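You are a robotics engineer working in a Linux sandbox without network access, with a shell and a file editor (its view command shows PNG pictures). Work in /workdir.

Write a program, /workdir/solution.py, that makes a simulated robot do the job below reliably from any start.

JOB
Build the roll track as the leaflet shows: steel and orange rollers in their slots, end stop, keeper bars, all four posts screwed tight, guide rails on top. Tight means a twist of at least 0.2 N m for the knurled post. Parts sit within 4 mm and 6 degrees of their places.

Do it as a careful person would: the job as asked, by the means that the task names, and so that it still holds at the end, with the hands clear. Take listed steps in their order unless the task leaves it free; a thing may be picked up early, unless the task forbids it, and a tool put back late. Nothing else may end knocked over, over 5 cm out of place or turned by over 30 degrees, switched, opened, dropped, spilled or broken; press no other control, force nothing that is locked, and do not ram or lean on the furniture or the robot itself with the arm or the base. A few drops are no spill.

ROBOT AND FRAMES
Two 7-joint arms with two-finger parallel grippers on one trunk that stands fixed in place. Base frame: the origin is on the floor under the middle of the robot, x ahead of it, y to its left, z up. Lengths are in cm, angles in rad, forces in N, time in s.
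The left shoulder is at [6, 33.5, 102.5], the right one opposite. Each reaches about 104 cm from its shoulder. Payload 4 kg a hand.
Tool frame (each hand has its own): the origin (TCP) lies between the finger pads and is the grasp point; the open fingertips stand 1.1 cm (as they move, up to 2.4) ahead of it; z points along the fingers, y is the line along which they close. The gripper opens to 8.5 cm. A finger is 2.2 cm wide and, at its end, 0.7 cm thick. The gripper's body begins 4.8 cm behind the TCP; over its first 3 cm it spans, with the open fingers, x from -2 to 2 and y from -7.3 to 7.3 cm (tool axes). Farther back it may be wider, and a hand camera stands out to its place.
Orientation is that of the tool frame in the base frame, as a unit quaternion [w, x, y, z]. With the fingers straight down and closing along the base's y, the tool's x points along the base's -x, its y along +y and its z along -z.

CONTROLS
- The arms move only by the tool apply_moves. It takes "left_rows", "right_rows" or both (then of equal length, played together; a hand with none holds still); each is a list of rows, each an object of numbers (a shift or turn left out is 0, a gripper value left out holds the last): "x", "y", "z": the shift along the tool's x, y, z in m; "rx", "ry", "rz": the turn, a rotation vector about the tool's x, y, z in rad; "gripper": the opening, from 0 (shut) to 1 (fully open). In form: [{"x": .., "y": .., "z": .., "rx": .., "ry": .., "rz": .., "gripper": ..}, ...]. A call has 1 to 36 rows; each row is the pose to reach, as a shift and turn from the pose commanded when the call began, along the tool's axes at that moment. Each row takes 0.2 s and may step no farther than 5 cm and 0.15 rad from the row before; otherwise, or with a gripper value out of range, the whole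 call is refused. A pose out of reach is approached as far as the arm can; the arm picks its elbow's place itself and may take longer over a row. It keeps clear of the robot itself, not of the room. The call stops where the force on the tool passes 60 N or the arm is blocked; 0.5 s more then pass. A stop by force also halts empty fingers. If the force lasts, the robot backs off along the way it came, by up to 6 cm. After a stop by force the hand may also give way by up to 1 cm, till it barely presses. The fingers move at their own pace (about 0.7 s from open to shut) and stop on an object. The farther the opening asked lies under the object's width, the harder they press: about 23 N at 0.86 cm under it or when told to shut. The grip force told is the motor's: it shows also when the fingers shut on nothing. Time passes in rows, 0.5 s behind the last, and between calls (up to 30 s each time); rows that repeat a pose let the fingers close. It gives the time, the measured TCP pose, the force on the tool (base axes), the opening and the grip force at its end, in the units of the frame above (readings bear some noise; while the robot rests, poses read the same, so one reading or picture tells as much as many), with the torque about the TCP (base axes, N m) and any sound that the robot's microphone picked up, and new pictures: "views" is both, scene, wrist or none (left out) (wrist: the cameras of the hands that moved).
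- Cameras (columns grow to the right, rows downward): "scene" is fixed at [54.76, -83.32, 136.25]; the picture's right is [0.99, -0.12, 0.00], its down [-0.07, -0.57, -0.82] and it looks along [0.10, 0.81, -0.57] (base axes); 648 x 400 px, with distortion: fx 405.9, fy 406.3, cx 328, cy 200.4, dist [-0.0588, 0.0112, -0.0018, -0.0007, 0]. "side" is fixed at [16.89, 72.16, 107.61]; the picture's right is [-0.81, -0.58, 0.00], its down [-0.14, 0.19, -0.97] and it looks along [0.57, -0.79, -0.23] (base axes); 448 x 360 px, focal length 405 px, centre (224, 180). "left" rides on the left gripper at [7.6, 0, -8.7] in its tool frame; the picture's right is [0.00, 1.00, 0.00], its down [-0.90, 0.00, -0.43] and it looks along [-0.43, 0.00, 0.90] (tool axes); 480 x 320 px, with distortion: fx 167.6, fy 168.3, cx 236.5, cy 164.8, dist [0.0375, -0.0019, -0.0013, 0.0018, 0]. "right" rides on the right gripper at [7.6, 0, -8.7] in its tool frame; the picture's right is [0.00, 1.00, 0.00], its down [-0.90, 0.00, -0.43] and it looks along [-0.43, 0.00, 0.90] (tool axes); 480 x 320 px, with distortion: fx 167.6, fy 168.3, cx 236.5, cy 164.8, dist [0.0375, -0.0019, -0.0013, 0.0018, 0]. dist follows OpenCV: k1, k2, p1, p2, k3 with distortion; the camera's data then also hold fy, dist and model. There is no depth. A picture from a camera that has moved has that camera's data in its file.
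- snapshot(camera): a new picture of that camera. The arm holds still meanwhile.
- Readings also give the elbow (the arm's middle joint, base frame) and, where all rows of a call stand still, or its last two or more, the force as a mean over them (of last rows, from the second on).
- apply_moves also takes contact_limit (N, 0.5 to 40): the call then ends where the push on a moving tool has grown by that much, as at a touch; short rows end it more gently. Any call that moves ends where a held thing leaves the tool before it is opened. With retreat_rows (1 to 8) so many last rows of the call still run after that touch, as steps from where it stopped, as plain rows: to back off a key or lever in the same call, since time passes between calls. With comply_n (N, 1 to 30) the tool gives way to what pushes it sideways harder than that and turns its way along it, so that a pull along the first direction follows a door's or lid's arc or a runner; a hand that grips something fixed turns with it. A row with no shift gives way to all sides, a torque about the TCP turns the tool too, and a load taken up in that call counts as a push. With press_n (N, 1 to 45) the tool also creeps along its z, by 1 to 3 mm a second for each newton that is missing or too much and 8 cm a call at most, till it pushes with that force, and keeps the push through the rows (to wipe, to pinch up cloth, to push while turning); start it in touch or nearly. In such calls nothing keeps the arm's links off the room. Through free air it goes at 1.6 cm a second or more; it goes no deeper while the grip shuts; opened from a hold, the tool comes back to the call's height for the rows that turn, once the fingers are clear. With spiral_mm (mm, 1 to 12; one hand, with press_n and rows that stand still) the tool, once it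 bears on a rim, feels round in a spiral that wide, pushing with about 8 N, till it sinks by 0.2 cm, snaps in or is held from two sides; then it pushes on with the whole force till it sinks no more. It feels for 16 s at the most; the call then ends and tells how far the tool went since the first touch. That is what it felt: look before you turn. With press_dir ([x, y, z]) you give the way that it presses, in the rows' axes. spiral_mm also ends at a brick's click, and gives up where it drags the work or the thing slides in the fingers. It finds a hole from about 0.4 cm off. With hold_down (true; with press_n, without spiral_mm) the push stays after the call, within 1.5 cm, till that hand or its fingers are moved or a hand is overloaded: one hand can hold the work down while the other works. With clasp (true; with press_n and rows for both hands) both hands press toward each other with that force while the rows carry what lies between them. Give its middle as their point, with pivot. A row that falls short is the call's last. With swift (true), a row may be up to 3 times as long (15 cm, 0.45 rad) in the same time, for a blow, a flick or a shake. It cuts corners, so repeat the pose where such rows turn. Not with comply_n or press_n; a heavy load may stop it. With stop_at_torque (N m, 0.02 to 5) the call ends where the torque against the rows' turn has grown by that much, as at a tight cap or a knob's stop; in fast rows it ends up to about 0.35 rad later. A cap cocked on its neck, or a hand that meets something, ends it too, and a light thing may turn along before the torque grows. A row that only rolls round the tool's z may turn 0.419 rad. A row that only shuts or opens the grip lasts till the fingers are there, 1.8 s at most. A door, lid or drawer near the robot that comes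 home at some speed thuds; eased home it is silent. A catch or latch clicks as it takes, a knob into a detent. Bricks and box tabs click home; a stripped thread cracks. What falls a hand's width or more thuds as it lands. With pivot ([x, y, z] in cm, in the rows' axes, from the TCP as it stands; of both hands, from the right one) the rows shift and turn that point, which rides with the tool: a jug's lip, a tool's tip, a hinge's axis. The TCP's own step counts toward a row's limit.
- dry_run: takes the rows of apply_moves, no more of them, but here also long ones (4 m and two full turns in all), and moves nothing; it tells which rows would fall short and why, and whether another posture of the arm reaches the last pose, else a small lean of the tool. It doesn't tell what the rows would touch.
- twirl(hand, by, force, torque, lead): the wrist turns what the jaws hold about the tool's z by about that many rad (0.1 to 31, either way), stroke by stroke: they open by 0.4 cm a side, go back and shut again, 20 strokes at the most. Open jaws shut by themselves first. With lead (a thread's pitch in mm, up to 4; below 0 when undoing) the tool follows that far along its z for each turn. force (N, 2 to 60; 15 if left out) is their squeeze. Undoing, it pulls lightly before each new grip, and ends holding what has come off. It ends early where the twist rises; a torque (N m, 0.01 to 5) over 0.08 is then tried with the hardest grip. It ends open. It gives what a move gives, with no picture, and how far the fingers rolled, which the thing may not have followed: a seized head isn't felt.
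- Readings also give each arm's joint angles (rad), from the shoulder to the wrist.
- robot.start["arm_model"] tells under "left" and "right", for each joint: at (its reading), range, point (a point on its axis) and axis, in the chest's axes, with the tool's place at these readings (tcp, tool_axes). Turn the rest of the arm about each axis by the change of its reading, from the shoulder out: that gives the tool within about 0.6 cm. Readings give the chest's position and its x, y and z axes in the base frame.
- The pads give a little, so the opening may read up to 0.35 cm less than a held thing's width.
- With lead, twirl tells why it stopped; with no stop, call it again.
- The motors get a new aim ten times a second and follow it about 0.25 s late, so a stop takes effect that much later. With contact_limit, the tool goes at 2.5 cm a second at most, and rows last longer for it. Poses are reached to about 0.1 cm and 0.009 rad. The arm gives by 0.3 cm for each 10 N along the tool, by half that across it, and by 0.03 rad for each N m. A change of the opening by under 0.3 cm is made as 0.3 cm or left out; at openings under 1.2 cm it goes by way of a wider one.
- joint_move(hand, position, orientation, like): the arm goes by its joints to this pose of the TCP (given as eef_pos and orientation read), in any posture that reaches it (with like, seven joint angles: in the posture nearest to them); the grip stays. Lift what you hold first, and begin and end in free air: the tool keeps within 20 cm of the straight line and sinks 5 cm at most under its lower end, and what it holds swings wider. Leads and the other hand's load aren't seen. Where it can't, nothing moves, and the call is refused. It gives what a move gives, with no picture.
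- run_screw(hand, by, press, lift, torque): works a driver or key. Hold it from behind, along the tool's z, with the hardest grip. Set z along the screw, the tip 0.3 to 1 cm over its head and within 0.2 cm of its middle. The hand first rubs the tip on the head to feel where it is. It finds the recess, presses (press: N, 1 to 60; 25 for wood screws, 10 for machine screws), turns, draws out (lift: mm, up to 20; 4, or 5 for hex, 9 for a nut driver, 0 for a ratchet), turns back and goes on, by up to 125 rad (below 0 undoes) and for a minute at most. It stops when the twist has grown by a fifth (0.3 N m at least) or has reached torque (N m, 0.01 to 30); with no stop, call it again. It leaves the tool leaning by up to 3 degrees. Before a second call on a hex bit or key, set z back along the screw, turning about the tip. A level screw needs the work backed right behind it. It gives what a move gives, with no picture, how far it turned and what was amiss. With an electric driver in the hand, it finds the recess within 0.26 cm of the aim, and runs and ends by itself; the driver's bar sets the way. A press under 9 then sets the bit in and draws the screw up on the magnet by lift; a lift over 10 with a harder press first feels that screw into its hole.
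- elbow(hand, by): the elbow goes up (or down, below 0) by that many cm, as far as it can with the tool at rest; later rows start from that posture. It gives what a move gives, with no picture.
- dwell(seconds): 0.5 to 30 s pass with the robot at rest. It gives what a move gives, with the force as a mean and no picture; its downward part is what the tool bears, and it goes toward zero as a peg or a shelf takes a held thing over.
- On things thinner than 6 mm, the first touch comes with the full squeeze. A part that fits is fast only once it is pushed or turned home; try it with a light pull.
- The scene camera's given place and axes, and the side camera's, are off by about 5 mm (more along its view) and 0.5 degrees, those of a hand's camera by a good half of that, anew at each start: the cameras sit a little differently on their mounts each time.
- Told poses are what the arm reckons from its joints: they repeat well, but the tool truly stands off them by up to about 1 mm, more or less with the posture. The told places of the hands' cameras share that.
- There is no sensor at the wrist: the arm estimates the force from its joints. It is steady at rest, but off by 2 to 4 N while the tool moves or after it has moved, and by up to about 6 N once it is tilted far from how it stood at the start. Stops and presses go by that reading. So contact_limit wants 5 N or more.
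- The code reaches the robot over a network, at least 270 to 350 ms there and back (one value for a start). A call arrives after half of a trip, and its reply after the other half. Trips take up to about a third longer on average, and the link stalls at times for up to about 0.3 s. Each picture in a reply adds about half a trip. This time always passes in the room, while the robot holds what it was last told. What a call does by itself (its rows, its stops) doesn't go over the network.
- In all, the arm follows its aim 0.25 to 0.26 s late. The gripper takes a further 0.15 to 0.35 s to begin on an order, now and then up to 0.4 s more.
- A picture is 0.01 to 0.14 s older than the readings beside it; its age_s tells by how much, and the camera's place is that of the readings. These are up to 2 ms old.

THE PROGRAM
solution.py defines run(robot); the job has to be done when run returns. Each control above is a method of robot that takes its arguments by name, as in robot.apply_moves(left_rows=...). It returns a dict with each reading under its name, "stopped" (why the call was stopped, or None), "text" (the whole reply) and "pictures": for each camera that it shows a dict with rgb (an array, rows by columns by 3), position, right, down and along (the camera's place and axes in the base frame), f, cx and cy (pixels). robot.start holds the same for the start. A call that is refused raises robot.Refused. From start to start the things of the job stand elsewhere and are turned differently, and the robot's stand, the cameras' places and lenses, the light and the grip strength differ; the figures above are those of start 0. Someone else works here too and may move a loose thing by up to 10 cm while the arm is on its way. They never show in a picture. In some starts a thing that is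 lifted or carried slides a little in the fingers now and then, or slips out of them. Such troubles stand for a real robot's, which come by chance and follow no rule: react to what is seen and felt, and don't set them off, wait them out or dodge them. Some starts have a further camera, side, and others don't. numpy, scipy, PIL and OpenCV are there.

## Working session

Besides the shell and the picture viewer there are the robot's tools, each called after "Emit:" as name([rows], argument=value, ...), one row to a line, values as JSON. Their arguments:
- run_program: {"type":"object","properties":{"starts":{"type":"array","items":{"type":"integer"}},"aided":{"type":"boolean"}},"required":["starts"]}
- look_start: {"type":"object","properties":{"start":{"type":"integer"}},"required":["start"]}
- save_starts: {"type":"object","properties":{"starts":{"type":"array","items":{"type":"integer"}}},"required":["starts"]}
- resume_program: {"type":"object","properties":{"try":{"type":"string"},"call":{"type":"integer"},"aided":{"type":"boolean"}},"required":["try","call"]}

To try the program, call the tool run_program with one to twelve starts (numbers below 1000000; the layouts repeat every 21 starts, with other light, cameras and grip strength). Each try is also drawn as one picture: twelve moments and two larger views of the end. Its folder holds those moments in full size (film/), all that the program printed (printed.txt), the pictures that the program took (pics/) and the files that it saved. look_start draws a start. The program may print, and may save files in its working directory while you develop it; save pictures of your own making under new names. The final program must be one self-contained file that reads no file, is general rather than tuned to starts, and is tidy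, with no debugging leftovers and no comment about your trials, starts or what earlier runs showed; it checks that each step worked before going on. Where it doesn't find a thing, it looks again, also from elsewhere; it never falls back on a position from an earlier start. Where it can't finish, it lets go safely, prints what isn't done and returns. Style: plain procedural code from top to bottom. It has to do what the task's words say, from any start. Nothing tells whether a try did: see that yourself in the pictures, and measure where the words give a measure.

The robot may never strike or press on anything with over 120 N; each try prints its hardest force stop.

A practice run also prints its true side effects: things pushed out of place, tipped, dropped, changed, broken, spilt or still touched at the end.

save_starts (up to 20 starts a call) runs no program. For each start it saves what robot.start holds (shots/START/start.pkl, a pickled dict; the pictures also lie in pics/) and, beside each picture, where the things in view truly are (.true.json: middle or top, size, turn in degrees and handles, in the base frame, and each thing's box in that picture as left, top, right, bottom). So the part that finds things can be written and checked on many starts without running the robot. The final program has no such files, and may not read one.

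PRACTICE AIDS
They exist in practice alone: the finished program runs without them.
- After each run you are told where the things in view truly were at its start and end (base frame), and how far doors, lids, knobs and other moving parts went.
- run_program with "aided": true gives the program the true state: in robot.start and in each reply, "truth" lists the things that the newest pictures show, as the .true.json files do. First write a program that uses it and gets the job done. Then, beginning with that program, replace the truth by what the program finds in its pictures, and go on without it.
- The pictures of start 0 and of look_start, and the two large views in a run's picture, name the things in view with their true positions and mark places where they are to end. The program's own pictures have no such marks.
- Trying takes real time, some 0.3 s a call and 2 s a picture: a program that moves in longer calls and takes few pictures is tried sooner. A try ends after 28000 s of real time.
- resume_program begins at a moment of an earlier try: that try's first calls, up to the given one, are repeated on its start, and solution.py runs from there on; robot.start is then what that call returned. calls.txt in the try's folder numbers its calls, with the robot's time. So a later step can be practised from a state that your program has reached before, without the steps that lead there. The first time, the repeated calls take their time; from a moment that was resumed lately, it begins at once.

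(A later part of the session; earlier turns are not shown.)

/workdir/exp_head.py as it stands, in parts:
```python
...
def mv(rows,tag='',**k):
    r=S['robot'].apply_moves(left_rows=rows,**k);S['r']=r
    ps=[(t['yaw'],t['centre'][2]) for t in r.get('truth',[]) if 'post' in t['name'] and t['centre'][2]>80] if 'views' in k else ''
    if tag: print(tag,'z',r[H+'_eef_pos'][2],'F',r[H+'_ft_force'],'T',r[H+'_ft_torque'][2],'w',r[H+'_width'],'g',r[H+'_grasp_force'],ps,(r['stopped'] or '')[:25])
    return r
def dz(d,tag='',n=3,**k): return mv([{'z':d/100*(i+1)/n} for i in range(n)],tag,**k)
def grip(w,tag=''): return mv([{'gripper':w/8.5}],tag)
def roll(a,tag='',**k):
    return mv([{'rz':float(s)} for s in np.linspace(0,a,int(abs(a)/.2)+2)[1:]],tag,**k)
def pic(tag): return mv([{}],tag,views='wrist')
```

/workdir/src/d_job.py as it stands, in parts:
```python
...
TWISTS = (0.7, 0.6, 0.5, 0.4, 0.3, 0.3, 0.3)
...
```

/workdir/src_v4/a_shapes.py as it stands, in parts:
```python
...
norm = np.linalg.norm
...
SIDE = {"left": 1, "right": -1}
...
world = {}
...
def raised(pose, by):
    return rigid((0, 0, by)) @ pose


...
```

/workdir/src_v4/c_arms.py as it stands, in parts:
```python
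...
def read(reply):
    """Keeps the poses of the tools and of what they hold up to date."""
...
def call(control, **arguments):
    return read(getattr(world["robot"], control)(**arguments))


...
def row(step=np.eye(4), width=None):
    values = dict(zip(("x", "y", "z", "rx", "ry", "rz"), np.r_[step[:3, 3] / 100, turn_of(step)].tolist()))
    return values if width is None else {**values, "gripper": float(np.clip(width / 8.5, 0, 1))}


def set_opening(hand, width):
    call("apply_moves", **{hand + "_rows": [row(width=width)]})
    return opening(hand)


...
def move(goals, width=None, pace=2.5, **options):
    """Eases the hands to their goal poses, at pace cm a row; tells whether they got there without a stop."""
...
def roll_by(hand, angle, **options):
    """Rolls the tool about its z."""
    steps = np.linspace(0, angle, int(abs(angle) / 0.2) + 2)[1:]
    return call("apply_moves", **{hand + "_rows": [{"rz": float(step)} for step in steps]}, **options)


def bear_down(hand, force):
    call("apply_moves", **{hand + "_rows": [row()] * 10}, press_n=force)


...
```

```bash
cd /workdir; python3 - <<'E'
import json
print(open('shots/0/pics/000_scene.true.json').read()[:1500])
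E
grep -h "TEXT" runs/031_start118/log.txt | grep -i "twist\|twirl\|rolled" | cut -c1-400 | head -8
```

```text
{"time_s": 0.0, "things": [{"name": "track frame", "centre": [75.7, 1.3, 77.3], "size": [30.8, 15.8, 6.6], "yaw": -97.0, "tilt": 0, "foot_top_z": [74.0, 80.6], "box": [336, 164, 409, 246]}, {"name": "steel roller", "centre": [74.5, 22.7, 76.4], "size": [3.6, 3.6, 15.6], "yaw": -99.0, "tilt": 90, "foot_top_z": [74.4, 78.3], "box": [324, 154, 375, 167]}, {"name": "steel roller", "centre": [74.3, -30.3, 76.4], "size": [3.6, 3.6, 15.6], "yaw": -77.0, "tilt": 90, "foot_top_z": [74.4, 78.3], "box": [357, 275, 429, 308]}, {"name": "rubber brake roller", "centre": [76.7, 36.5, 76.4], "size": [3.6, 3.6, 15.6], "yaw": -99.0, "tilt": 90, "foot_top_z": [74.4, 78.3], "box": [325, 134, 372, 144]}, {"name": "steel roller", "centre": [72.7, -23.5, 76.4], "size": [3.6, 3.6, 15.6], "yaw": -77.0, "tilt": 90, "foot_top_z": [74.4, 78.3], "box": [343, 253, 411, 283]}, {"name": "rubber brake roller", "centre": [75.6, 29.6, 76.4], "size": [3.6, 3.6, 15.6], "yaw": -99.0, "tilt": 90, "foot_top_z": [74.4, 78.3], "box": [325, 143, 374, 154]}, {"name": "end stop", "centre": [76.0, -41.9, 76.5], "size": [2.2, 11.0, 5.0], "yaw": -71.0, "tilt": 0, "foot_top_z": [74.0, 79.0], "box": [389, 314, 451, 365]}, {"name": "keeper bar", "centre": [61.4, 17.1, 74.4], "size": [25.2, 1.6, 0.9], "yaw": -82.0, "tilt": 0, "foot_top_z": [74.0, 74.9], "box": [297, 157, 321, 204]}, {"name": "guide rail", "centre": [55.7, 15.2, 74.6], "size": [25.2, 1.6, 1.2], "yaw": -87.0, "tilt": 0, "foot_top_z": [74.0, 75.2], "box": [282, 1
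   TEXT fingers rolled: 14.137 | strokes: 6
   TEXT fingers rolled: 12.741 | strokes: 5
   TEXT fingers rolled: 14.992 | strokes: 6
   TEXT fingers rolled: 11.467 | strokes: 6
   TEXT fingers rolled: 14.835 | strokes: 6
   TEXT fingers rolled: 11.519 | strokes: 7
   TEXT fingers rolled: 14.992 | strokes: 6
   TEXT fingers rolled: 12.723 | strokes: 7
```

```bash
cd /workdir; grep -h "TEXT" runs/*/log.txt | grep -i "rolled" | sed -E 's/[0-9]+\.?[0-9]*/N/g' | sort | uniq -c | sort -rn | head -20 | cut -c1-420; grep -h "TEXT" runs/*/log.txt | grep -i "sound" | sed -E 's/[0-9]+\.?[0-9]*/N/g' | sort | uniq -c | sort -rn | head -12 | cut -c1-300; ls -la t_*.py exp*.py | awk '{print $8,$9}' | sort | tr '\n' ' '
```

```text
    327    TEXT fingers rolled: N | strokes: N
     80    TEXT fingers rolled: N | strokes: N | stopped: the twist at the wrist rose to the torque asked for
     40    TEXT fingers rolled: N | strokes: N | stopped: it turns too hard, or the strokes slip, at about N N m
      8    TEXT fingers rolled: N | strokes: N | stopped: the grip shut on nothing
00:08 t_tmp.py 00:13 t_meas.py 05:21 t_cls.py 05:25 t_sv.py 09:13 t_along.py 09:15 t_push.py 09:30 t_slide.py 09:31 t_cam.py 09:42 t_any.py 09:47 t_seq.py 10:40 t_col.py 10:41 t_seat.py 10:45 t_off.py 10:49 t_dbg.py 10:51 t_stat.py 12:08 t_thr.py 13:30 t_hole.py 14:15 t_cov.py 14:16 t_hold.py 16:44 t_leaf.py 18:33 t_110.py 18:33 t_lst.py 18:34 t_sl2.py 18:38 t_104.py 18:39 t_109.py 18:42 exp1.py 18:57 exp_head.py 20:41 exp2.py 21:07 exp3.py 22:27 t_over.py 22:27 t_postcov.py 22:33 exp4.py 
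```

```bash
cd /workdir; grep -l "LADDER\|stroke \|TRUTH\|TZ\|torque" runs/*/log.txt runs/*/printed.txt 2>/dev/null | awk -F'[/_]' '{print $2}' | uniq | tr '\n' ' '; for r in 025 026 027; do echo == $r; tail -40 runs/${r}_start104/solution.py | cut -c1-230 | sed -n '/^STOP/,$p'; grep -vE "^ #|^track|^find|^plan|^grip|^frame|^holes" runs/${r}_start104/log.txt | tail -50 | cut -c1-170; done
```

```text
010 011 012 015 016 017 018 019 022 024 028 031 032 003 004 005 007 013 == 025
== 026
== 027grep: runs/025_start104/log.txt: No such file or directory
grep: runs/026_start104/log.txt: No such file or directory
grep: runs/027_start104/log.txt: No such file or directory
```

```bash
cd /workdir; cat exp_head.py | cut -c1-220; for r in 025 026 027; do echo == $r; ls runs/${r}_start104 | head; wc -l runs/${r}_start104/solution.py; tail -28 runs/${r}_start104/solution.py | cut -c1-230; cat runs/${r}_start104/printed.txt | cut -c1-260 | head -70; done; grep -h "turns too hard" runs/*/log.txt | sed -E 's/.*about//' | sort | uniq -c
```

```text
import numpy as np
from scipy.spatial.transform import Rotation
H='left';S={}
def mv(rows,tag='',**k):
    r=S['robot'].apply_moves(left_rows=rows,**k);S['r']=r
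    ps=[(t['yaw'],t['centre'][2]) for t in r.get('truth',[]) if 'post' in t['name'] and t['centre'][2]>80] if 'views' in k else ''
    if tag: print(tag,'z',r[H+'_eef_pos'][2],'F',r[H+'_ft_force'],'T',r[H+'_ft_torque'][2],'w',r[H+'_width'],'g',r[H+'_grasp_force'],ps,(r['stopped'] or '')[:25])
    return r
def dz(d,tag='',n=3,**k): return mv([{'z':d/100*(i+1)/n} for i in range(n)],tag,**k)
def grip(w,tag=''): return mv([{'gripper':w/8.5}],tag)
def roll(a,tag='',**k):
    return mv([{'rz':float(s)} for s in np.linspace(0,a,int(abs(a)/.2)+2)[1:]],tag,**k)
def pic(tag): return mv([{}],tag,views='wrist')
== 025
calls.txt
film
film.png
pics
printed.txt
solution.py
28 runs/025_start104/solution.py
import numpy as np
from scipy.spatial.transform import Rotation
H='left';S={}
def mv(rows,tag='',**k):
    r=S['robot'].apply_moves(left_rows=rows,**k);S['r']=r
    ps=[(t['yaw'],t['centre'][2]) for t in r.get('truth',[]) if 'post' in t['name'] and t['centre'][2]>80] if 'views' in k else ''
    if tag: print(tag,'z',r[H+'_eef_pos'][2],'F',r[H+'_ft_force'],'T',r[H+'_ft_torque'][2],'w',r[H+'_width'],'g',r[H+'_grasp_force'],ps,(r['stopped'] or '')[:25])
    return r
def dz(d,tag='',n=3,**k): return mv([{'z':d/100*(i+1)/n} for i in range(n)],tag,**k)
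def grip(w,tag=''): return mv([{'gripper':w/8.5}],tag)
def roll(a,tag='',**k):
    return mv([{'rz':float(s)} for s in np.linspace(0,a,int(abs(a)/.2)+2)[1:]],tag,**k)
def pic(tag): return mv([{}],tag,views='wrist')
def run(robot):
    S['robot']=robot
    pic('start')
    grip(0);roll(1.6);grip(4);pic('seated');roll(-1.6)
    for k in range(2):
        dz(-0.4,'up');grip(0,'shut')
        for i in range(7): dz(0.15,'push%d'%i,n=2)
        mv([{}]*5,'held');grip(4,'open');dz(-0.65,'back')
    pic('after push')
    dz(-0.95,'up');grip(0,'shaft')
    for p in (15,25,35):
        mv([{}]*4,'press',press_n=p)
        roll(1.4,'rolled',press_n=p);pic('press %d'%p)
        grip(4);dz(-0.9);roll(-1.4);dz(S['r'][H+'_eef_pos'][2]-83.5,'up');grip(0)
    grip(4);dz(-3)
start z 82.5 F [0.7, 1.5, 0.4] T 0.01 w 3.91 g 0.1 [(-105.0, 82.4)] 
seated z 82.49 F [-1.9, 2.2, 0.4] T -0.02 w 4.01 g 0.1 [(-161.0, 82.4)] 
up z 82.96 F [-0.8, 0.5, 0.0] T 0.0 w 4.01 g 0.0  
shut z 82.94 F [-1.3, -1.0, 0.2] T -0.06 w 2.59 g 21.8  
push0 z 82.94 F [-2.4, -1.6, 3.2] T 0.08 w 2.59 g 21.4  
push1 z 82.93 F [-3.0, -1.6, 4.5] T 0.02 w 2.59 g 21.9  
push2 z 82.93 F [-4.0, 0.1, 7.1] T -0.01 w 2.59 g 21.5  
push3 z 82.93 F [-4.6, 0.4, 8.6] T 0.0 w 2.59 g 21.9  
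push4 z 82.9 F [-5.4, 0.5, 10.9] T 0.02 w 2.59 g 21.7  
push5 z 82.76 F [-5.2, 0.6, 11.5] T 0.03 w 2.59 g 21.6  
push6 z 82.62 F [-4.7, 1.0, 11.2] T 0.03 w 2.59 g 22.4  
held z 82.61 F [-4.5, 1.0, 11.2] T 0.02 w 2.59 g 21.9  
open z 82.6 F [-1.1, 0.5, 1.5] T 0.0 w 4.01 g 0.0  
back z 82.53 F [-1.8, 0.8, 0.3] T -0.08 w 4.01 g 0.1  
up z 82.93 F [-1.6, 0.3, 0.0] T -0.03 w 4.01 g 0.0  
shut z 82.93 F [-1.1, 0.0, 0.7] T 0.04 w 2.59 g 21.9  
push0 z 82.93 F [-2.7, -0.9, 3.8] T 0.08 w 2.59 g 21.9  
push1 z 82.93 F [-3.3, -0.8, 5.1] T -0.03 w 2.59 g 21.5  
push2 z 82.93 F [-4.4, -0.2, 7.8] T 0.03 w 2.59 g 22.1  
push3 z 82.93 F [-4.8, 0.9, 9.2] T 0.0 w 2.59 g 21.7  
push4 z 82.89 F [-5.5, 1.4, 11.2] T -0.01 w 2.59 g 21.8  
push5 z 82.76 F [-2.7, 0.7, 11.2] T 0.03 w 2.59 g 22.1  
push6 z 82.66 F [-3.1, 1.2, 11.9] T 0.01 w 2.59 g 22.4  
held z 82.62 F [-2.9, 1.0, 11.8] T 0.02 w 2.59 g 22.0  
open z 82.61 F [-0.8, 0.4, 0.5] T 0.01 w 4.01 g 0.1  
back z 82.49 F [0.0, 0.8, 0.6] T -0.01 w 4.01 g 0.0  
after push z 82.47 F [-0.1, 0.8, 0.5] T -0.01 w 4.01 g 0.0 [(-161.0, 82.4)] 
up z 83.43 F [-1.4, 1.0, 0.3] T 0.01 w 4.01 g 0.0  
shaft z 83.52 F [-2.4, -1.3, 4.0] T -0.01 w 1.51 g 21.9  
press z 83.51 F [-6.9, 0.3, 15.5] T -0.01 w 1.51 g 21.6  
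rolled z 83.49 F [-6.4, 1.7, 15.1] T 0.15 w 1.49 g 21.8  
press 15 z 83.49 F [-6.3, 1.3, 15.1] T 0.09 w 1.49 g 21.5 [(-161.0, 82.4)] 
up z 83.48 F [-0.2, 1.0, 0.2] T -0.06 w 4.01 g 0.0  
press z 83.5 F [-9.2, 3.0, 24.0] T 0.04 w 1.49 g 21.9  
rolled z 83.49 F [-10.4, 2.8, 25.6] T 0.09 w 1.49 g 21.4  
press 25 z 83.49 F [-10.1, 2.7, 25.6] T 0.05 w 1.49 g 21.0 [(-162.0, 82.4)] 
up z 83.58 F [-0.7, 1.0, -1.0] T -0.09 w 4.01 g 0.0  
press z 83.5 F [-13.2, 4.4, 29.6] T -0.07 w 1.49 g 21.4  
rolled z 83.51 F [-13.9, -0.1, 37.2] T 0.18 w 1.49 g 22.2  
press 35 z 83.51 F [-12.8, -1.0, 36.2] T 0.16 w 1.49 g 22.0 [(-163.0, 82.4)] 
up z 83.51 F [-0.2, -0.3, 0.3] T 0.02 w 4.01 g 0.1  
== 026
calls.txt
film
film.png
pics
printed.txt
solution.py
33 runs/026_start104/solution.py
    ps=[(t['yaw'],t['centre'][2]) for t in r.get('truth',[]) if 'post' in t['name'] and t['centre'][2]>80] if 'views' in k else ''
    if tag: print(tag,'z',r[H+'_eef_pos'][2],'F',r[H+'_ft_force'],'T',r[H+'_ft_torque'][2],'w',r[H+'_width'],'g',r[H+'_grasp_force'],ps,(r['stopped'] or '')[:25])
    return r
def dz(d,tag='',n=3,**k): return mv([{'z':d/100*(i+1)/n} for i in range(n)],tag,**k)
def grip(w,tag=''): return mv([{'gripper':w/8.5}],tag)
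def roll(a,tag='',**k):
    return mv([{'rz':float(s)} for s in np.linspace(0,a,int(abs(a)/.2)+2)[1:]],tag,**k)
def pic(tag): return mv([{}],tag,views='wrist')
def toz(z): dz(S['r'][H+'_eef_pos'][2]-z)
def undo():
    grip(4);toz(82.5);roll(1.2);grip(0);roll(-1.2);grip(4);pic('undone')
def run(robot):
    S['robot']=robot
    pic('start')
    grip(0);roll(1.6);grip(4);pic('seated');roll(-1.6)
    for k in range(3):
        mv([{'rz':0.2*(i+1),'gripper':0} for i in range(8)]);grip(4);roll(-1.6);pic('impact')
    undo()
    toz(82.0);grip(0);roll(1.6);grip(4);roll(-1.6);pic('deep')
    undo()
    for w in (2.0,0):
        grip(4);toz(82.5);grip(0);roll(1.6);grip(4);roll(-1.6);pic('plain')
        for k in range(2):
            toz(83.7);grip(w);mv([{}]*10,'press',press_n=45)
            roll(0.6,'rolled',press_n=45);pic('top w%.1f'%w)
            dz(-1.6,'lift');grip(4);roll(-0.6)
        undo()
    dz(-3)
start z 82.5 F [0.7, 1.5, 0.4] T 0.01 w 3.91 g 0.1 [(-105.0, 82.4)] 
seated z 82.49 F [-1.9, 2.2, 0.4] T -0.02 w 4.01 g 0.1 [(-161.0, 82.4)] 
impact z 82.53 F [-0.5, 0.1, 0.9] T -0.03 w 4.01 g 0.2 [(-162.0, 82.4)] 
impact z 82.5 F [-0.4, 1.5, -0.5] T 0.0 w 4.01 g 0.0 [(-163.0, 82.4)] 
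impact z 82.51 F [-0.5, 0.6, 0.6] T -0.06 w 4.01 g 0.0 [(-163.0, 82.4)] 
undone z 82.46 F [0.9, 1.8, 0.1] T 0.02 w 4.01 g 0.1 [(-163.0, 82.4)] 
deep z 81.99 F [-1.5, 0.3, 1.3] T 0.06 w 4.01 g 0.1 [(-164.0, 82.4)] 
undone z 82.55 F [-0.2, 0.2, 0.5] T -0.08 w 4.01 g 0.1 [(-163.0, 82.4)] 
plain z 82.47 F [-0.9, 0.8, 0.2] T 0.05 w 4.01 g 0.0 [(-163.0, 82.4)] 
press z 83.41 F [-14.5, 8.3, 43.6] T -0.02 w 2.33 g 6.3  
rolled z 83.49 F [-6.4, 1.0, 45.1] T 0.04 w 1.56 g 0.1  
top w2.0 z 83.39 F [-6.0, 1.2, 44.2] T 0.1 w 2.64 g 9.7 [(-165.0, 82.4)] 
lift z 83.49 F [-0.9, -3.0, 24.2] T -0.05 w 1.68 g 6.8  
press z 83.46 F [-15.6, 5.2, 44.9] T 0.14 w 1.73 g 11.0  
rolled z 83.5 F [-2.8, -0.3, 3.9] T -0.1 w 1.87 g 0.0  stopped in row 3 (left ha
top w2.0 z 83.5 F [-2.2, -1.2, 3.8] T -0.1 w 1.85 g 0.0 [(-165.0, 82.4)] 
lift z 85.02 F [-1.4, -0.2, 1.1] T -0.13 w 1.85 g 0.3  
undone z 82.46 F [-1.0, 0.3, 0.8] T 0.04 w 4.03 g 0.1 [(-165.0, 82.4)] 
plain z 82.51 F [-1.0, 0.7, -0.1] T 0.03 w 4.03 g 0.0 [(-165.0, 82.4)] 
press z 83.47 F [-18.0, 11.0, 45.3] T 0.04 w 1.49 g 22.1  
rolled z 83.5 F [-12.9, 3.7, 44.2] T 0.07 w 1.49 g 22.0  
top w0.0 z 83.5 F [-12.8, 3.7, 43.9] T 0.06 w 1.49 g 22.0 [(-165.0, 82.4)] 
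lift z 83.5 F [-4.8, -0.5, 22.6] T 0.05 w 1.49 g 22.0  
press z 83.5 F [-15.5, 11.3, 44.6] T -0.08 w 1.49 g 22.3  
rolled z 83.5 F [-13.5, 4.4, 44.0] T 0.02 w 1.49 g 21.9  
top w0.0 z 83.5 F [-13.2, 4.4, 43.7] T -0.04 w 1.49 g 22.2 [(-165.0, 82.4)] 
lift z 83.5 F [-5.0, 0.3, 23.6] T 0.03 w 1.49 g 22.1  
undone z 82.42 F [-1.0, 0.4, 0.5] T 0.07 w 4.03 g 0.1 [(-165.0, 82.4)] 
== 027
calls.txt
film
film.png
pics
printed.txt
solution.py
28 runs/027_start104/solution.py
import numpy as np
from scipy.spatial.transform import Rotation
H='left';S={}
def mv(rows,tag='',**k):
    r=S['robot'].apply_moves(left_rows=rows,**k);S['r']=r
    ps=[(t['yaw'],t['centre'][2]) for t in r.get('truth',[]) if 'post' in t['name'] and t['centre'][2]>80] if 'views' in k else ''
    if tag: print(tag,'z',r[H+'_eef_pos'][2],'F',r[H+'_ft_force'],'T',r[H+'_ft_torque'][2],'w',r[H+'_width'],'g',r[H+'_grasp_force'],ps,(r['stopped'] or '')[:25])
    return r
def dz(d,tag='',n=3,**k): return mv([{'z':d/100*(i+1)/n} for i in range(n)],tag,**k)
def grip(w,tag=''): return mv([{'gripper':w/8.5}],tag)
def roll(a,tag='',**k):
    return mv([{'rz':float(s)} for s in np.linspace(0,a,int(abs(a)/.2)+2)[1:]],tag,**k)
def pic(tag): return mv([{}],tag,views='wrist')
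def toz(z): dz(S['r'][H+'_eef_pos'][2]-z)
def stroke(a,tag,**k):
    toz(83.7);grip(0);mv([{}]*8,tag+' press',press_n=45)
    r=roll(a,tag+' rolled',press_n=45,**k)
    mv([{}]*10,tag+' eased',press_n=1);grip(4)
    pic(tag)
    roll(-a)
def run(robot):
    S['robot']=robot
    pic('start')
    stroke(0.8,'free',stop_at_torque=0.2)
    toz(82.5);grip(0);roll(0.8);grip(4);pic('seated');roll(-0.8)
    for k in range(2): stroke(1.4,'full')
    for lim in (.2,.25,.3,.35,.4): stroke(1.4,'lim%.2f'%lim,stop_at_torque=lim)
    dz(-3)
start z 82.5 F [0.7, 1.5, 0.4] T 0.01 w 3.91 g 0.1 [(-105.0, 82.4)] 
free press z 83.5 F [-17.9, 7.2, 45.2] T 0.09 w 1.49 g 21.8  
free rolled z 83.48 F [-17.1, 5.2, 45.5] T 0.09 w 1.49 g 21.8  
free eased z 83.49 F [0.5, -2.9, 1.2] T 0.05 w 1.49 g 22.4  
free z 83.47 F [-0.7, 0.7, 0.6] T 0.04 w 4.03 g 0.1 [(-147.0, 82.4)] 
seated z 82.49 F [-1.5, -0.2, 1.4] T -0.05 w 4.01 g 0.0 [(-161.0, 82.4)] 
full press z 83.47 F [-19.0, 7.7, 45.9] T 0.0 w 1.49 g 22.2  
full rolled z 83.48 F [-17.2, 1.2, 44.3] T 0.17 w 1.49 g 21.5  
full eased z 83.5 F [-1.0, -6.9, 2.1] T -0.02 w 1.49 g 21.7  
full z 83.5 F [-0.5, -0.2, 0.8] T -0.04 w 4.01 g 0.0 [(-167.0, 82.4)] 
full press z 83.47 F [-17.8, 5.7, 44.4] T 0.09 w 1.49 g 21.1  
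full rolled z 83.5 F [-15.2, -2.1, 45.5] T 0.24 w 1.49 g 21.6  
full eased z 83.51 F [0.8, -10.2, 1.3] T 0.11 w 1.49 g 21.4  
full z 83.52 F [-0.6, -0.4, 1.4] T 0.02 w 4.01 g 0.0 [(-167.0, 82.4)] 
lim0.20 press z 83.5 F [-17.0, 4.9, 44.8] T 0.12 w 1.49 g 22.1  
lim0.20 rolled z 83.52 F [-1.2, -0.6, 2.5] T -0.11 w 1.49 g 21.8  stopped in row 1 (left ha
lim0.20 eased z 83.52 F [-0.7, -0.1, 1.0] T -0.05 w 1.49 g 21.8  
lim0.20 z 83.55 F [0.1, 0.2, 0.2] T -0.02 w 4.01 g 0.0 [(-167.0, 82.4)] 
lim0.25 press z 83.47 F [-20.4, 8.5, 45.2] T 0.15 w 1.49 g 22.2  
lim0.25 rolled z 83.49 F [-4.8, 1.7, 4.2] T -0.03 w 1.49 g 21.9  stopped in row 2 (left ha
lim0.25 eased z 83.49 F [-4.2, 1.3, 1.4] T 0.01 w 1.49 g 22.3  
lim0.25 z 83.71 F [-0.7, 0.7, 0.6] T -0.04 w 4.01 g 0.0 [(-167.0, 82.4)] 
lim0.30 press z 83.49 F [-18.5, 6.8, 45.7] T 0.0 w 1.49 g 21.9  
lim0.30 rolled z 83.5 F [-1.9, 0.1, 4.2] T -0.09 w 1.49 g 21.9  stopped in row 1 (left ha
lim0.30 eased z 83.5 F [1.6, -2.5, 0.4] T -0.06 w 1.49 g 21.6  
lim0.30 z 83.91 F [-1.0, 0.5, 0.7] T -0.06 w 4.01 g 0.1 [(-167.0, 82.4)] 
lim0.35 press z 83.46 F [-14.3, 6.1, 44.8] T 0.09 w 1.49 g 21.6  
lim0.35 rolled z 83.46 F [-2.6, 2.9, 2.9] T -0.01 w 1.49 g 21.7  stopped in row 3 (left ha
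lim0.35 eased z 83.46 F [-2.8, 2.7, 1.2] T -0.04 w 1.49 g 21.4  
lim0.35 z 83.57 F [-0.8, -0.2, 0.3] T -0.05 w 4.01 g 0.1 [(-167.0, 82.4)] 
lim0.40 press z 83.47 F [-12.8, 6.0, 44.3] T -0.06 w 1.49 g 21.9  
lim0.40 rolled z 83.48 F [-2.8, 1.8, 2.3] T 0.0 w 1.49 g 21.7  stopped in row 3 (left ha
lim0.40 eased z 83.48 F [-3.5, 1.6, 1.3] T -0.03 w 1.49 g 21.8  
lim0.40 z 83.53 F [-0.9, -0.4, 0.1] T 0.02 w 4.01 g 0.0 [(-167.0, 82.4)] 
      1  #314 939s twirl {'by': 15.0, 'lead': 1.0, 'torque': 0.35} l n0 [69.24, 8.26, 82.62] F[0.6, -1.4, 0.8] w4.03 J-0.1,0.5 it turns too hard, or the strokes slip, 
      1  #329 1024s twirl {'by': 15.0, 'lead': 1.0, 'force': 30, 'torque': 0.35} r n0 [68.98, -8.3, 82.49] F[0.0, -1.1, -0.2] w3.92 T-0.01 J0.1,-0.7 it turns too hard, or the strokes slip, 
      1  #336 1118s twirl {'by': 15.0, 'lead': 1.0, 'torque': 0.35} r n0 [69.08, -7.94, 82.46] F[0.9, -1.0, 1.8] w4.03 J0.0,-0.3 it turns too hard, or the strokes slip, 
      1  #352 1234s twirl {'by': 15.0, 'lead': 1.0, 'force': 30, 'torque': 0.35} l n0 [54.71, 9.24, 82.42] F[0.1, -0.7, 0.0] w3.93 T0.09 J-0.7,2.0 it turns too hard, or the strokes slip, 
      1  #359 1428s twirl {'by': 15.0, 'lead': 1.0, 'torque': 0.35} l n0 [54.98, 8.4, 82.86] F[0.5, 0.2, 1.2] w3.92 J-0.3,0.6 it turns too hard, or the strokes slip, 
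      1  #381 1242s twirl {'by': 15.0, 'lead': 1.0, 'force': 30, 'torque': 0.35} r n0 [68.97, -8.39, 82.56] F[-0.4, 0.5, 2.2] w3.97 T-0.16 J0.0,-0.3 it turns too hard, or the strokes slip, 
      1  #381 1380s twirl {'by': 15.0, 'lead': 1.0, 'force': 30, 'torque': 0.35} r n0 [54.92, -8.68, 82.31] F[-0.2, -0.1, -0.3] w3.99 T0.02 J0.6,-2.3 it turns too hard, or the strokes slip, 
      1  #382 1614s twirl {'by': 15.0, 'lead': 1.0, 'torque': 0.35} r n0 [54.84, -8.0, 83.02] F[2.4, 0.3, 0.8] w3.92 J0.0,-0.5 it turns too hard, or the strokes slip, 
      1  #404 1513s twirl {'by': 15.0, 'lead': 1.0, 'force': 30, 'torque': 0.35} r n0 [54.66, -7.92, 82.63] F[-0.5, 0.6, 0.1] w3.92 T-0.09 J0.1,-0.6 it turns too hard, or the strokes slip, 
      1  #416 1208s twirl {'by': 15.0, 'lead': 1.0, 'force': 30, 'torque': 0.35} l n0 [69.42, 8.87, 82.49] F[2.3, -2.5, -0.9] w4.00 T-0.01 J-0.4,2.4 it turns too hard, or the strokes slip, 
      1  #453 1409s twirl {'by': 15.0, 'lead': 1.0, 'force': 30, 'torque': 0.35} r n0 [69.21, -7.27, 82.46] F[-1.4, 0.9, 0.6] w3.93 T0.16 J0.4,-2.4 it turns too hard, or the strokes slip, 
      1  #575 2067s twirl {'by': 15.0, 'lead': 1.0, 'force': 30, 'torque': 0.35} l n0 [55.01, 9.06, 82.29] F[-1.3, 1.4, 0.4] w4.00 T-0.09 J-0.4,1.2 it turns too hard, or the strokes slip, 
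      2  0.16 N m
      4  0.17 N m
      4  0.18 N m
      2  0.19 N m
      8  0.20 N m
      2  0.21 N m
      2  0.24 N m
      4  0.25 N m
      3  0.26 N m
      3  0.27 N m
      3  0.28 N m
      6  0.29 N m
      1  0.29 N m', 'clock': 1123.1, 'fingers rolled': 9.966, 'strokes': 6, 'pictures': {}}
      1  0.29 N m', 'clock': 945.6, 'fingers rolled': 10.437, 'strokes': 6, 'pictures': {}}
      4  0.30 N m
      5  0.31 N m
     10  0.32 N m
      4  0.33 N m
      1  0.33 N m', 'clock': 1088.6, 'fingers rolled': 10.28, 'strokes': 6, 'pictures': {}}
      2  0.34 N m
```

```bash
cd /workdir; sed -n 276,292p runs/033_start130/calls.txt; sed -n 276,283p runs/033_start126/calls.txt; cat > exp5.py <<'E'
def toz(z): dz(S['r'][H+'_eef_pos'][2]-z)
def back(by): roll(S['j']-S['r'][H+'_joint angles'][6]-by)
def slow(a,tag,n=36,**k): return mv([{'rz':a*(i+1)/n} for i in range(n)],tag,**k)
def run(robot):
    S['robot']=robot
    r=pic('capture');S['j']=r[H+'_joint angles'][6]
    for by in (15.,9.):
        r=robot.twirl(hand=H,by=by,lead=1.0,force=30,torque=0.35);S['r']=r;print(r['fingers rolled'],r['stopped']);grip(4);toz(82.5)
    back(1.4);pic('twirled')
    for w in (2.35,2.35,2.2,2.0,1.8,0):
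        toz(82.5);grip(w);roll(1.4,'w%.2f'%w);grip(4);back(1.4);pic('  after')
        toz(83.0);grip(w)
        for i in range(4): dz(0.25,'  push' if i>1 else '',n=2)
        grip(4)
    toz(83.9);grip(0);mv([{}]*10,press_n=45);roll(1.4,'pressed',press_n=45);mv([{}]*10,press_n=3);grip(4);back(1.4);pic('  after')
    for k in range(3):
        toz(82.5);grip(0);slow(1.4,'slow pinch');grip(4);back(1.4);pic('  after')
    for k in range(4):
        toz(83.9);grip(0);mv([{}]*10,press_n=45);r=slow(1.4,'slow pressed',press_n=45);mv([{}]*10,press_n=3);grip(4);back(1.4);pic('  after')
        if 'sound' in r['text']: print(r['text'][-200:])
    dz(-3)
E
cat exp_head.py exp5.py > solution.py
```

```text
276 641.5 s apply_moves
277 643.9 s apply_moves
278 644.9 s apply_moves
279 646.9 s apply_moves
280 648.1 s apply_moves
281 650.4 s apply_moves
282 657.6 s apply_moves
283 720.0 s twirl
284 721.0 s apply_moves
285 722.3 s apply_moves
286 784.2 s twirl
287 785.3 s apply_moves
288 786.5 s apply_moves
289 790.3 s apply_moves
290 791.8 s apply_moves
291 793.4 s apply_moves
292 796.2 s apply_moves
276 646.3 s apply_moves
277 648.3 s apply_moves
278 649.5 s apply_moves
279 652.0 s apply_moves
280 715.2 s twirl
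281 716.3 s apply_moves
282 717.5 s apply_moves
283 795.3 s twirl
```

Emit:
resume_program(try="033_start130", call=282, aided=true)

```text
start 130: the program ran to its end; ended at 1055 s after 146 calls; force stops 0; side effects: none; picture: runs/034_start130/film.png
truly, at the start (base frame, cm): track frame middle [71.9, -0.2, 77.3], turned -91.0 degrees; steel roller middle [74.5, 22.0, 76.4], turned -99.0 degrees; steel roller middle [77.4, -28.9, 76.4], turned -78.0 degrees; rubber brake roller middle [76.7, 35.8, 76.4], turned -99.0 degrees; steel roller middle [75.9, -22.1, 76.4], turned -78.0 degrees; rubber brake roller middle [75.6, 28.9, 76.4], turned -99.0 degrees; end stop middle [86.8, -39.6, 76.5], turned -121.0 degrees; keeper bar middle [61.0, 14.5, 74.4], turned -90.0 degrees; guide rail middle [56.7, 13.2, 74.6], turned -85.0 degrees; keeper bar middle [60.6, -16.2, 74.4], turned -91.0 degrees; guide rail middle [55.7, -14.8, 74.6], turned -90.0 degrees; knurled post middle [57.6, 33.2, 77.0], turned -70.0 degrees; knurled post middle [63.2, -37.7, 77.0], turned -94.0 degrees; knurled post middle [62.8, 36.7, 77.0], turned -91.0 degrees; knurled post middle [58.2, -32.4, 77.0], turned -123.0 degrees; long roller rack middle [75.6, 29.1, 74.5], turned -99.0 degrees
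truly, at the end (base frame, cm): track frame middle [61.1, -0.4, 77.3], turned -87.0 degrees; steel roller middle [60.5, 11.8, 78.0], turned -87.0 degrees; steel roller middle [61.3, -4.4, 78.0], turned -87.0 degrees; rubber brake roller middle [61.0, 1.0, 78.0], turned -87.0 degrees; steel roller middle [60.5, 6.4, 78.0], turned 93.0 degrees; rubber brake roller middle [61.6, -9.7, 78.0], turned -87.0 degrees; end stop middle [62.0, -14.2, 79.5], turned -86.0 degrees; keeper bar middle [68.2, 1.3, 78.9], turned -87.0 degrees; guide rail middle [66.0, 61.1, 74.6], turned 0.0 degrees; keeper bar middle [54.0, 0.6, 78.9], turned -86.0 degrees; guide rail middle [66.0, -60.8, 74.6], turned 180.0 degrees; knurled post middle [57.6, 33.2, 77.0], turned -70.0 degrees; knurled post middle [63.2, -37.7, 77.0], turned -94.0 degrees; knurled post middle [67.7, 9.5, 82.4], turned -179.0 degrees; knurled post middle [58.2, -32.4, 77.0], turned -123.0 degrees; long roller rack middle [75.6, 29.1, 74.5], turned -99.0 degrees
 82.49 F [-1.4, -1.0, -0.8] T 0.05 w 4.05 g 0.0 [(-133.0, 82.4)] 
  push z 82.94 F [-4.1, -0.1, 7.3] T 0.08 w 2.6 g 17.4  
  push z 82.69 F [-4.8, -1.3, 7.7] T 0.18 w 2.6 g 18.6  
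w2.35 z 81.82 F [-3.2, -0.6, 1.1] T 0.09 w 2.55 g 18.0  
  after z 82.06 F [-3.4, -0.3, 4.4] T 0.01 w 4.05 g 0.3 [(-174.0, 82.4)] 
  push z 82.73 F [-4.4, -2.5, 7.1] T 0.01 w 2.6 g 17.8  
  push z 82.53 F [-3.4, -3.2, 9.3] T 0.07 w 2.6 g 18.2  
w2.20 z 81.76 F [-2.9, -0.5, 2.7] T 0.1 w 2.6 g 17.8  
  after z 82.03 F [-2.6, -0.1, 3.0] T 0.0 w 4.05 g 0.4 [(-177.0, 82.4)] 
  push z 82.71 F [-3.1, -2.0, 7.8] T 0.11 w 2.6 g 18.3  
  push z 82.42 F [-1.8, -2.5, 9.5] T -0.05 w 2.6 g 18.2  
w2.00 z 81.84 F [-1.0, -1.5, 1.6] T 0.12 w 2.6 g 18.0  
  after z 82.03 F [-2.8, -0.6, 4.1] T 0.02 w 4.05 g 0.4 [(-178.0, 82.4)] 
  push z 82.69 F [-3.2, 0.2, 7.7] T 0.14 w 2.6 g 17.9  
  push z 82.55 F [-2.8, 0.0, 8.8] T 0.19 w 2.6 g 18.6  
w1.80 z 81.82 F [-1.8, -0.3, 2.3] T 0.13 w 2.6 g 22.6  
  after z 82.04 F [-0.5, 0.0, 5.1] T -0.05 w 4.05 g 0.8 [(179.0, 82.4)] 
  push z 82.75 F [-4.2, 1.4, 10.6] T 0.1 w 2.6 g 23.0  
  push z 82.55 F [-4.2, 1.1, 11.4] T 0.1 w 2.6 g 22.9  
w0.00 z 81.75 F [-2.1, -1.7, 1.7] T 0.26 w 2.6 g 22.7  
  after z 82.03 F [-2.7, 1.6, 3.6] T 0.01 w 4.05 g 0.5 [(176.0, 82.4)] 
  push z 82.63 F [-5.9, -0.5, 7.6] T 0.1 w 2.55 g 23.0  
  push z 82.5 F [-4.9, -1.3, 8.6] T 0.13 w 2.55 g 22.0  
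pressed z 81.96 F [-3.1, 0.0, 2.9] T 0.11 w 0.0 g 16.3  stopped in row 7 (left ha
  after z 82.32 F [14.4, -2.3, 3.0] T -0.22 w 4.08 g 1.6 [(179.0, 82.4)] 
slow pinch z 82.14 F [-1.4, -1.2, 0.2] T 0.09 w 0.0 g 15.4  
  after z 82.2 F [8.3, -5.0, -1.2] T -0.2 w 4.0 g 0.2 [(179.0, 82.4)] 
slow pinch z 82.37 F [-0.5, -1.6, 1.3] T 0.01 w 0.0 g 18.6  
  after z 82.55 F [5.3, -2.2, -2.1] T -0.09 w 4.0 g 0.1 [(180.0, 82.4)] 
slow pinch z 82.38 F [-2.3, 0.0, -0.5] T 0.06 w 0.0 g 18.0  
  after z 82.47 F [7.1, -2.1, -1.2] T -0.16 w 4.0 g 0.3 [(180.0, 82.4)] 
slow pressed z 81.91 F [-16.7, -4.2, 43.6] T 0.43 w 0.0 g 18.9  
  after z 81.79 F [1.6, 1.0, -0.6] T -0.11 w 4.0 g 0.5 [(-180.0, 82.4)] 
slow pressed z 81.93 F [-18.8, -2.9, 44.4] T 0.39 w 0.0 g 19.2  
  after z 81.75 F [1.3, -2.4, 1.3] T 0.09 w 4.0 g 0.9 [(-180.0, 82.4)] 
slow pressed z 81.92 F [-20.4, -3.9, 45.4] T 0.31 w 0.0 g 18.5  
  after z 81.76 F [-1.9, -0.2, 0.5] T 0.09 w 4.0 g 0.0 [(-179.0, 82.4)] 
slow pressed z 81.93 F [-18.3, -2.2, 45.0] T 0.33 w 0.0 g 18.6  
  after z 81.72 F [-2.3, -0.6, 4.6] T 0.15 w 4.0 g 0.3 [(-179.0, 82.4)]
```

```bash
cd /workdir; cat $(ls -d runs/*_start130 | tail -1)/printed.txt
```

```text
capture z 83.13 F [0.3, -1.3, 1.2] T 0.04 w 2.6 g 22.8 [(-169.0, 82.9)] 
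14.137 None
9.006 None
twirled z 82.49 F [-1.6, -0.9, -0.2] T 0.02 w 3.92 g 0.0 [(-52.0, 82.4)] 
w2.35 z 82.48 F [-2.4, -1.5, 0.5] T 0.08 w 2.55 g 17.9  
  after z 82.49 F [-1.4, -1.0, -0.8] T 0.05 w 4.05 g 0.0 [(-133.0, 82.4)] 
  push z 82.94 F [-4.1, -0.1, 7.3] T 0.08 w 2.6 g 17.4  
  push z 82.69 F [-4.8, -1.3, 7.7] T 0.18 w 2.6 g 18.6  
w2.35 z 81.82 F [-3.2, -0.6, 1.1] T 0.09 w 2.55 g 18.0  
  after z 82.06 F [-3.4, -0.3, 4.4] T 0.01 w 4.05 g 0.3 [(-174.0, 82.4)] 
  push z 82.73 F [-4.4, -2.5, 7.1] T 0.01 w 2.6 g 17.8  
  push z 82.53 F [-3.4, -3.2, 9.3] T 0.07 w 2.6 g 18.2  
w2.20 z 81.76 F [-2.9, -0.5, 2.7] T 0.1 w 2.6 g 17.8  
  after z 82.03 F [-2.6, -0.1, 3.0] T 0.0 w 4.05 g 0.4 [(-177.0, 82.4)] 
  push z 82.71 F [-3.1, -2.0, 7.8] T 0.11 w 2.6 g 18.3  
  push z 82.42 F [-1.8, -2.5, 9.5] T -0.05 w 2.6 g 18.2  
w2.00 z 81.84 F [-1.0, -1.5, 1.6] T 0.12 w 2.6 g 18.0  
  after z 82.03 F [-2.8, -0.6, 4.1] T 0.02 w 4.05 g 0.4 [(-178.0, 82.4)] 
  push z 82.69 F [-3.2, 0.2, 7.7] T 0.14 w 2.6 g 17.9  
  push z 82.55 F [-2.8, 0.0, 8.8] T 0.19 w 2.6 g 18.6  
w1.80 z 81.82 F [-1.8, -0.3, 2.3] T 0.13 w 2.6 g 22.6  
  after z 82.04 F [-0.5, 0.0, 5.1] T -0.05 w 4.05 g 0.8 [(179.0, 82.4)] 
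  push z 82.75 F [-4.2, 1.4, 10.6] T 0.1 w 2.6 g 23.0  
  push z 82.55 F [-4.2, 1.1, 11.4] T 0.1 w 2.6 g 22.9  
w0.00 z 81.75 F [-2.1, -1.7, 1.7] T 0.26 w 2.6 g 22.7  
  after z 82.03 F [-2.7, 1.6, 3.6] T 0.01 w 4.05 g 0.5 [(176.0, 82.4)] 
  push z 82.63 F [-5.9, -0.5, 7.6] T 0.1 w 2.55 g 23.0  
  push z 82.5 F [-4.9, -1.3, 8.6] T 0.13 w 2.55 g 22.0  
pressed z 81.96 F [-3.1, 0.0, 2.9] T 0.11 w 0.0 g 16.3  stopped in row 7 (left ha
  after z 82.32 F [14.4, -2.3, 3.0] T -0.22 w 4.08 g 1.6 [(179.0, 82.4)] 
slow pinch z 82.14 F [-1.4, -1.2, 0.2] T 0.09 w 0.0 g 15.4  
  after z 82.2 F [8.3, -5.0, -1.2] T -0.2 w 4.0 g 0.2 [(179.0, 82.4)] 
slow pinch z 82.37 F [-0.5, -1.6, 1.3] T 0.01 w 0.0 g 18.6  
  after z 82.55 F [5.3, -2.2, -2.1] T -0.09 w 4.0 g 0.1 [(180.0, 82.4)] 
slow pinch z 82.38 F [-2.3, 0.0, -0.5] T 0.06 w 0.0 g 18.0  
  after z 82.47 F [7.1, -2.1, -1.2] T -0.16 w 4.0 g 0.3 [(180.0, 82.4)] 
slow pressed z 81.91 F [-16.7, -4.2, 43.6] T 0.43 w 0.0 g 18.9  
  after z 81.79 F [1.6, 1.0, -0.6] T -0.11 w 4.0 g 0.5 [(-180.0, 82.4)] 
slow pressed z 81.93 F [-18.8, -2.9, 44.4] T 0.39 w 0.0 g 19.2  
  after z 81.75 F [1.3, -2.4, 1.3] T 0.09 w 4.0 g 0.9 [(-180.0, 82.4)] 
slow pressed z 81.92 F [-20.4, -3.9, 45.4] T 0.31 w 0.0 g 18.5  
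  after z 81.76 F [-1.9, -0.2, 0.5] T 0.09 w 4.0 g 0.0 [(-179.0, 82.4)] 
slow pressed z 81.93 F [-18.3, -2.2, 45.0] T 0.33 w 0.0 g 18.6  
  after z 81.72 F [-2.3, -0.6, 4.6] T 0.15 w 4.0 g 0.3 [(-179.0, 82.4)] 
```

```bash
cd /workdir; cat > exp6.py <<'E'

H='left'
def say(tag):
    r=world['reply'];print(tag,'p',r[H+'_eef_pos'],'F',r[H+'_ft_force'],'T',r[H+'_ft_torque'][2],'w',r[H+'_width'],'g',r[H+'_grasp_force'],'j',r[H+'_joint angles'][6],(r.get('stopped') or '')[:22])
def pic(tag):
    r=call('apply_moves',**{H+'_rows':[row()]},views='wrist');T=world['tool'][H]
    ps=[t['yaw'] for t in r['truth'] if 'post' in t['name'] and t['centre'][2]>80 and norm(np.array(t['centre'][:2])-T[:2,3])<3]
    ro=np.array([t['centre'][:2] for t in r['truth'] if 'roller' in t['name'] and 'rack' not in t['name']])
    fy=-90-np.degrees(np.arctan(np.polyfit(ro[:,1],ro[:,0],1)[0]))
    rel=(ps[0]-fy);world.setdefault('rel0',rel)
    print('==',tag,ps,'frame %.1f'%fy,[t['yaw'] for t in r['truth'] if 'frame' in t['name']],'OVER %.1f'%((world['rel0']-rel+180)%360-180))
def toz(z,**k): move({H: raised(world['tool'][H], z-world['tool'][H][2,3])},pace=0.5,**k)
def back(by): roll_by(H,SIDE[H]*(world['roll']-world['reply'][H+'_joint angles'][6])-by)
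def slow(a,n=36,**k): return call('apply_moves',**{H+'_rows':[{'rz':a*(i+1)/n} for i in range(n)]},**k)
def setup(robot,bys):
    world.update({'robot':robot,'parts':[],'tool':{}});read(robot.start)
    world['roll']=world['reply'][H+'_joint angles'][6];pic('capture')
    for by in bys:
        r=call('twirl',hand=H,by=by,lead=1.0,force=30,torque=0.35);print(r['fingers rolled'],r['stopped']);set_opening(H,4.0);toz(82.5,contact_limit=8)
    back(1.4);pic('twirled')
E
cat > exp6a.py <<'E'
def run(robot):
    setup(robot,(15.,15.))
    for limit in TWISTS[:6]:
        toz(83.9);set_opening(H,0);bear_down(H,45);say(' pressed')
        roll_by(H,1.4,press_n=45,stop_at_torque=limit);say(' rolled %.1f'%limit)
        bear_down(H,3);say(' eased');set_opening(H,4.0);pic('opened');back(1.4)
    for k in range(3):
        toz(82.5);set_opening(H,0);slow(1.4);say(' slow pinch');set_opening(H,4.0);back(1.4);pic('after')
    for k in range(3):
        toz(83.9);set_opening(H,0);bear_down(H,45);slow(1.4,press_n=45);say(' slow pressed');bear_down(H,3);set_opening(H,4.0);back(1.4);pic('after')
    toz(88)
E
cat src/a_shapes.py src/b_vision.py src/c_arms.py src/d_job.py exp6.py exp6a.py > solution.py
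```

```text
(no output)
```

Emit:
resume_program(try="033_start130", call=282, aided=true)

```text
start 130: the program ran to its end; ended at 1016 s after 100 calls; force stops 0; side effects: none; picture: runs/035_start130/film.png
truly, at the start (base frame, cm): track frame middle [71.9, -0.2, 77.3], turned -91.0 degrees; steel roller middle [74.5, 22.0, 76.4], turned -99.0 degrees; steel roller middle [77.4, -28.9, 76.4], turned -78.0 degrees; rubber brake roller middle [76.7, 35.8, 76.4], turned -99.0 degrees; steel roller middle [75.9, -22.1, 76.4], turned -78.0 degrees; rubber brake roller middle [75.6, 28.9, 76.4], turned -99.0 degrees; end stop middle [86.8, -39.6, 76.5], turned -121.0 degrees; keeper bar middle [61.0, 14.5, 74.4], turned -90.0 degrees; guide rail middle [56.7, 13.2, 74.6], turned -85.0 degrees; keeper bar middle [60.6, -16.2, 74.4], turned -91.0 degrees; guide rail middle [55.7, -14.8, 74.6], turned -90.0 degrees; knurled post middle [57.6, 33.2, 77.0], turned -70.0 degrees; knurled post middle [63.2, -37.7, 77.0], turned -94.0 degrees; knurled post middle [62.8, 36.7, 77.0], turned -91.0 degrees; knurled post middle [58.2, -32.4, 77.0], turned -123.0 degrees; long roller rack middle [75.6, 29.1, 74.5], turned -99.0 degrees
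truly, at the end (base frame, cm): track frame middle [62.2, -0.8, 77.3], turned -91.0 degrees; steel roller middle [62.3, 11.4, 78.0], turned -91.0 degrees; steel roller middle [62.1, -4.8, 78.0], turned -91.0 degrees; rubber brake roller middle [62.2, 0.6, 78.0], turned -91.0 degrees; steel roller middle [62.3, 6.0, 78.0], turned -91.0 degrees; rubber brake roller middle [62.0, -10.2, 78.0], turned -91.0 degrees; end stop middle [62.1, -14.6, 79.5], turned -91.0 degrees; keeper bar middle [69.4, 0.5, 78.9], turned -91.0 degrees; guide rail middle [66.0, 61.1, 74.6], turned 0.0 degrees; keeper bar middle [55.1, 0.8, 78.9], turned -91.0 degrees; guide rail middle [66.0, -60.8, 74.6], turned 180.0 degrees; knurled post middle [57.6, 33.2, 77.0], turned -70.0 degrees; knurled post middle [63.2, -37.7, 77.0], turned -94.0 degrees; knurled post middle [69.4, 8.7, 82.4], turned -177.0 degrees; knurled post middle [58.2, -32.4, 77.0], turned -123.0 degrees; long roller rack middle [75.6, 29.1, 74.5], turned -99.0 degrees
6] F [-21.9, -5.0, 48.0] T 0.38 w 1.45 g 23.4 j 1.354 
 eased p [69.04, 7.42, 83.57] F [-3.4, -13.6, 4.1] T 0.08 w 1.45 g 23.0 j 1.367 
== opened [-176.0] frame -90.8 [-91.0] OVER 7.0
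 pressed p [69.43, 8.55, 83.56] F [-17.5, 6.7, 45.1] T 0.0 w 1.48 g 22.9 j -0.024 
 rolled 0.6 p [69.2, 7.46, 83.56] F [-18.0, -3.9, 47.5] T 0.38 w 1.48 g 22.9 j 1.264 
 eased p [69.19, 7.48, 83.57] F [-0.8, -12.3, 3.3] T 0.06 w 1.48 g 22.6 j 1.278 
== opened [-176.0] frame -90.8 [-91.0] OVER 7.0
 pressed p [69.42, 8.54, 83.57] F [-17.5, 6.8, 44.6] T 0.1 w 1.48 g 22.7 j -0.042 
 rolled 0.5 p [69.22, 7.41, 83.58] F [-16.8, -4.1, 45.0] T 0.36 w 1.48 g 22.5 j 1.243 
 eased p [69.2, 7.42, 83.59] F [-1.1, -12.3, 4.2] T 0.04 w 1.48 g 22.7 j 1.258 
== opened [-176.0] frame -90.8 [-91.0] OVER 7.0
 pressed p [69.44, 8.54, 83.56] F [-20.5, 9.2, 45.4] T 0.06 w 1.48 g 22.6 j -0.03 
 rolled 0.4 p [69.2, 7.38, 83.58] F [-1.7, 1.5, 2.5] T 0.2 w 1.45 g 22.9 j 1.257 stopped in row 7 (left
 eased p [69.2, 7.38, 83.58] F [-2.7, 0.3, 3.6] T 0.16 w 1.45 g 23.0 j 1.258 
== opened [-176.0] frame -90.8 [-91.0] OVER 7.0
 pressed p [69.82, 8.41, 83.55] F [-15.1, 16.3, 44.7] T 0.07 w 1.48 g 23.1 j -0.044 
 rolled 0.3 p [69.19, 6.67, 83.52] F [-19.3, 0.4, 46.1] T 0.24 w 0.0 g 12.3 j 1.244 
 eased p [69.2, 6.69, 83.55] F [-0.1, -8.2, 3.6] T 0.06 w 0.0 g 13.3 j 1.255 
== opened [-176.0] frame -90.8 [-91.0] OVER 7.0
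 pressed p [69.79, 8.4, 83.54] F [-15.5, 17.3, 44.5] T 0.14 w 1.48 g 22.8 j -0.04 
 rolled 0.3 p [69.17, 6.69, 83.52] F [-20.4, 3.9, 46.4] T 0.37 w 0.0 g 13.3 j 1.25 
 eased p [69.23, 6.7, 83.54] F [-0.1, -5.5, 3.3] T 0.15 w 0.0 g 13.0 j 1.262 
== opened [-176.0] frame -90.8 [-91.0] OVER 7.0
 slow pinch p [69.21, 7.44, 83.56] F [-8.5, 5.3, 18.7] T 0.26 w 1.48 g 22.7 j 1.258 
== after [-176.0] frame -90.8 [-91.0] OVER 7.0
 slow pinch p [69.15, 7.25, 82.5] F [-3.9, -2.2, 0.8] T 0.16 w 2.52 g 22.8 j 1.274 
== after [-177.0] frame -90.8 [-91.0] OVER 8.0
 slow pinch p [69.14, 7.22, 82.56] F [-5.6, 0.2, 3.2] T -0.05 w 2.52 g 22.2 j 1.267 
== after [-177.0] frame -90.8 [-91.0] OVER 8.0
 slow pressed p [69.21, 6.62, 83.53] F [-18.1, 1.7, 44.8] T 0.26 w 0.0 g 12.4 j 1.248 
== after [-177.0] frame -90.8 [-91.0] OVER 8.0
 slow pressed p [69.42, 6.34, 83.54] F [-16.7, 5.0, 43.5] T 0.19 w 0.0 g 12.9 j 1.241 
== after [-177.0] frame -90.8 [-91.0] OVER 8.0
 slow pressed p [70.43, 6.62, 83.58] F [-3.1, -1.1, 2.3] T 0.19 w 0.0 g 13.0 j 0.806 stopped in row 26 (lef
== after [-177.0] frame -90.8 [-91.0] OVER 8.0
```

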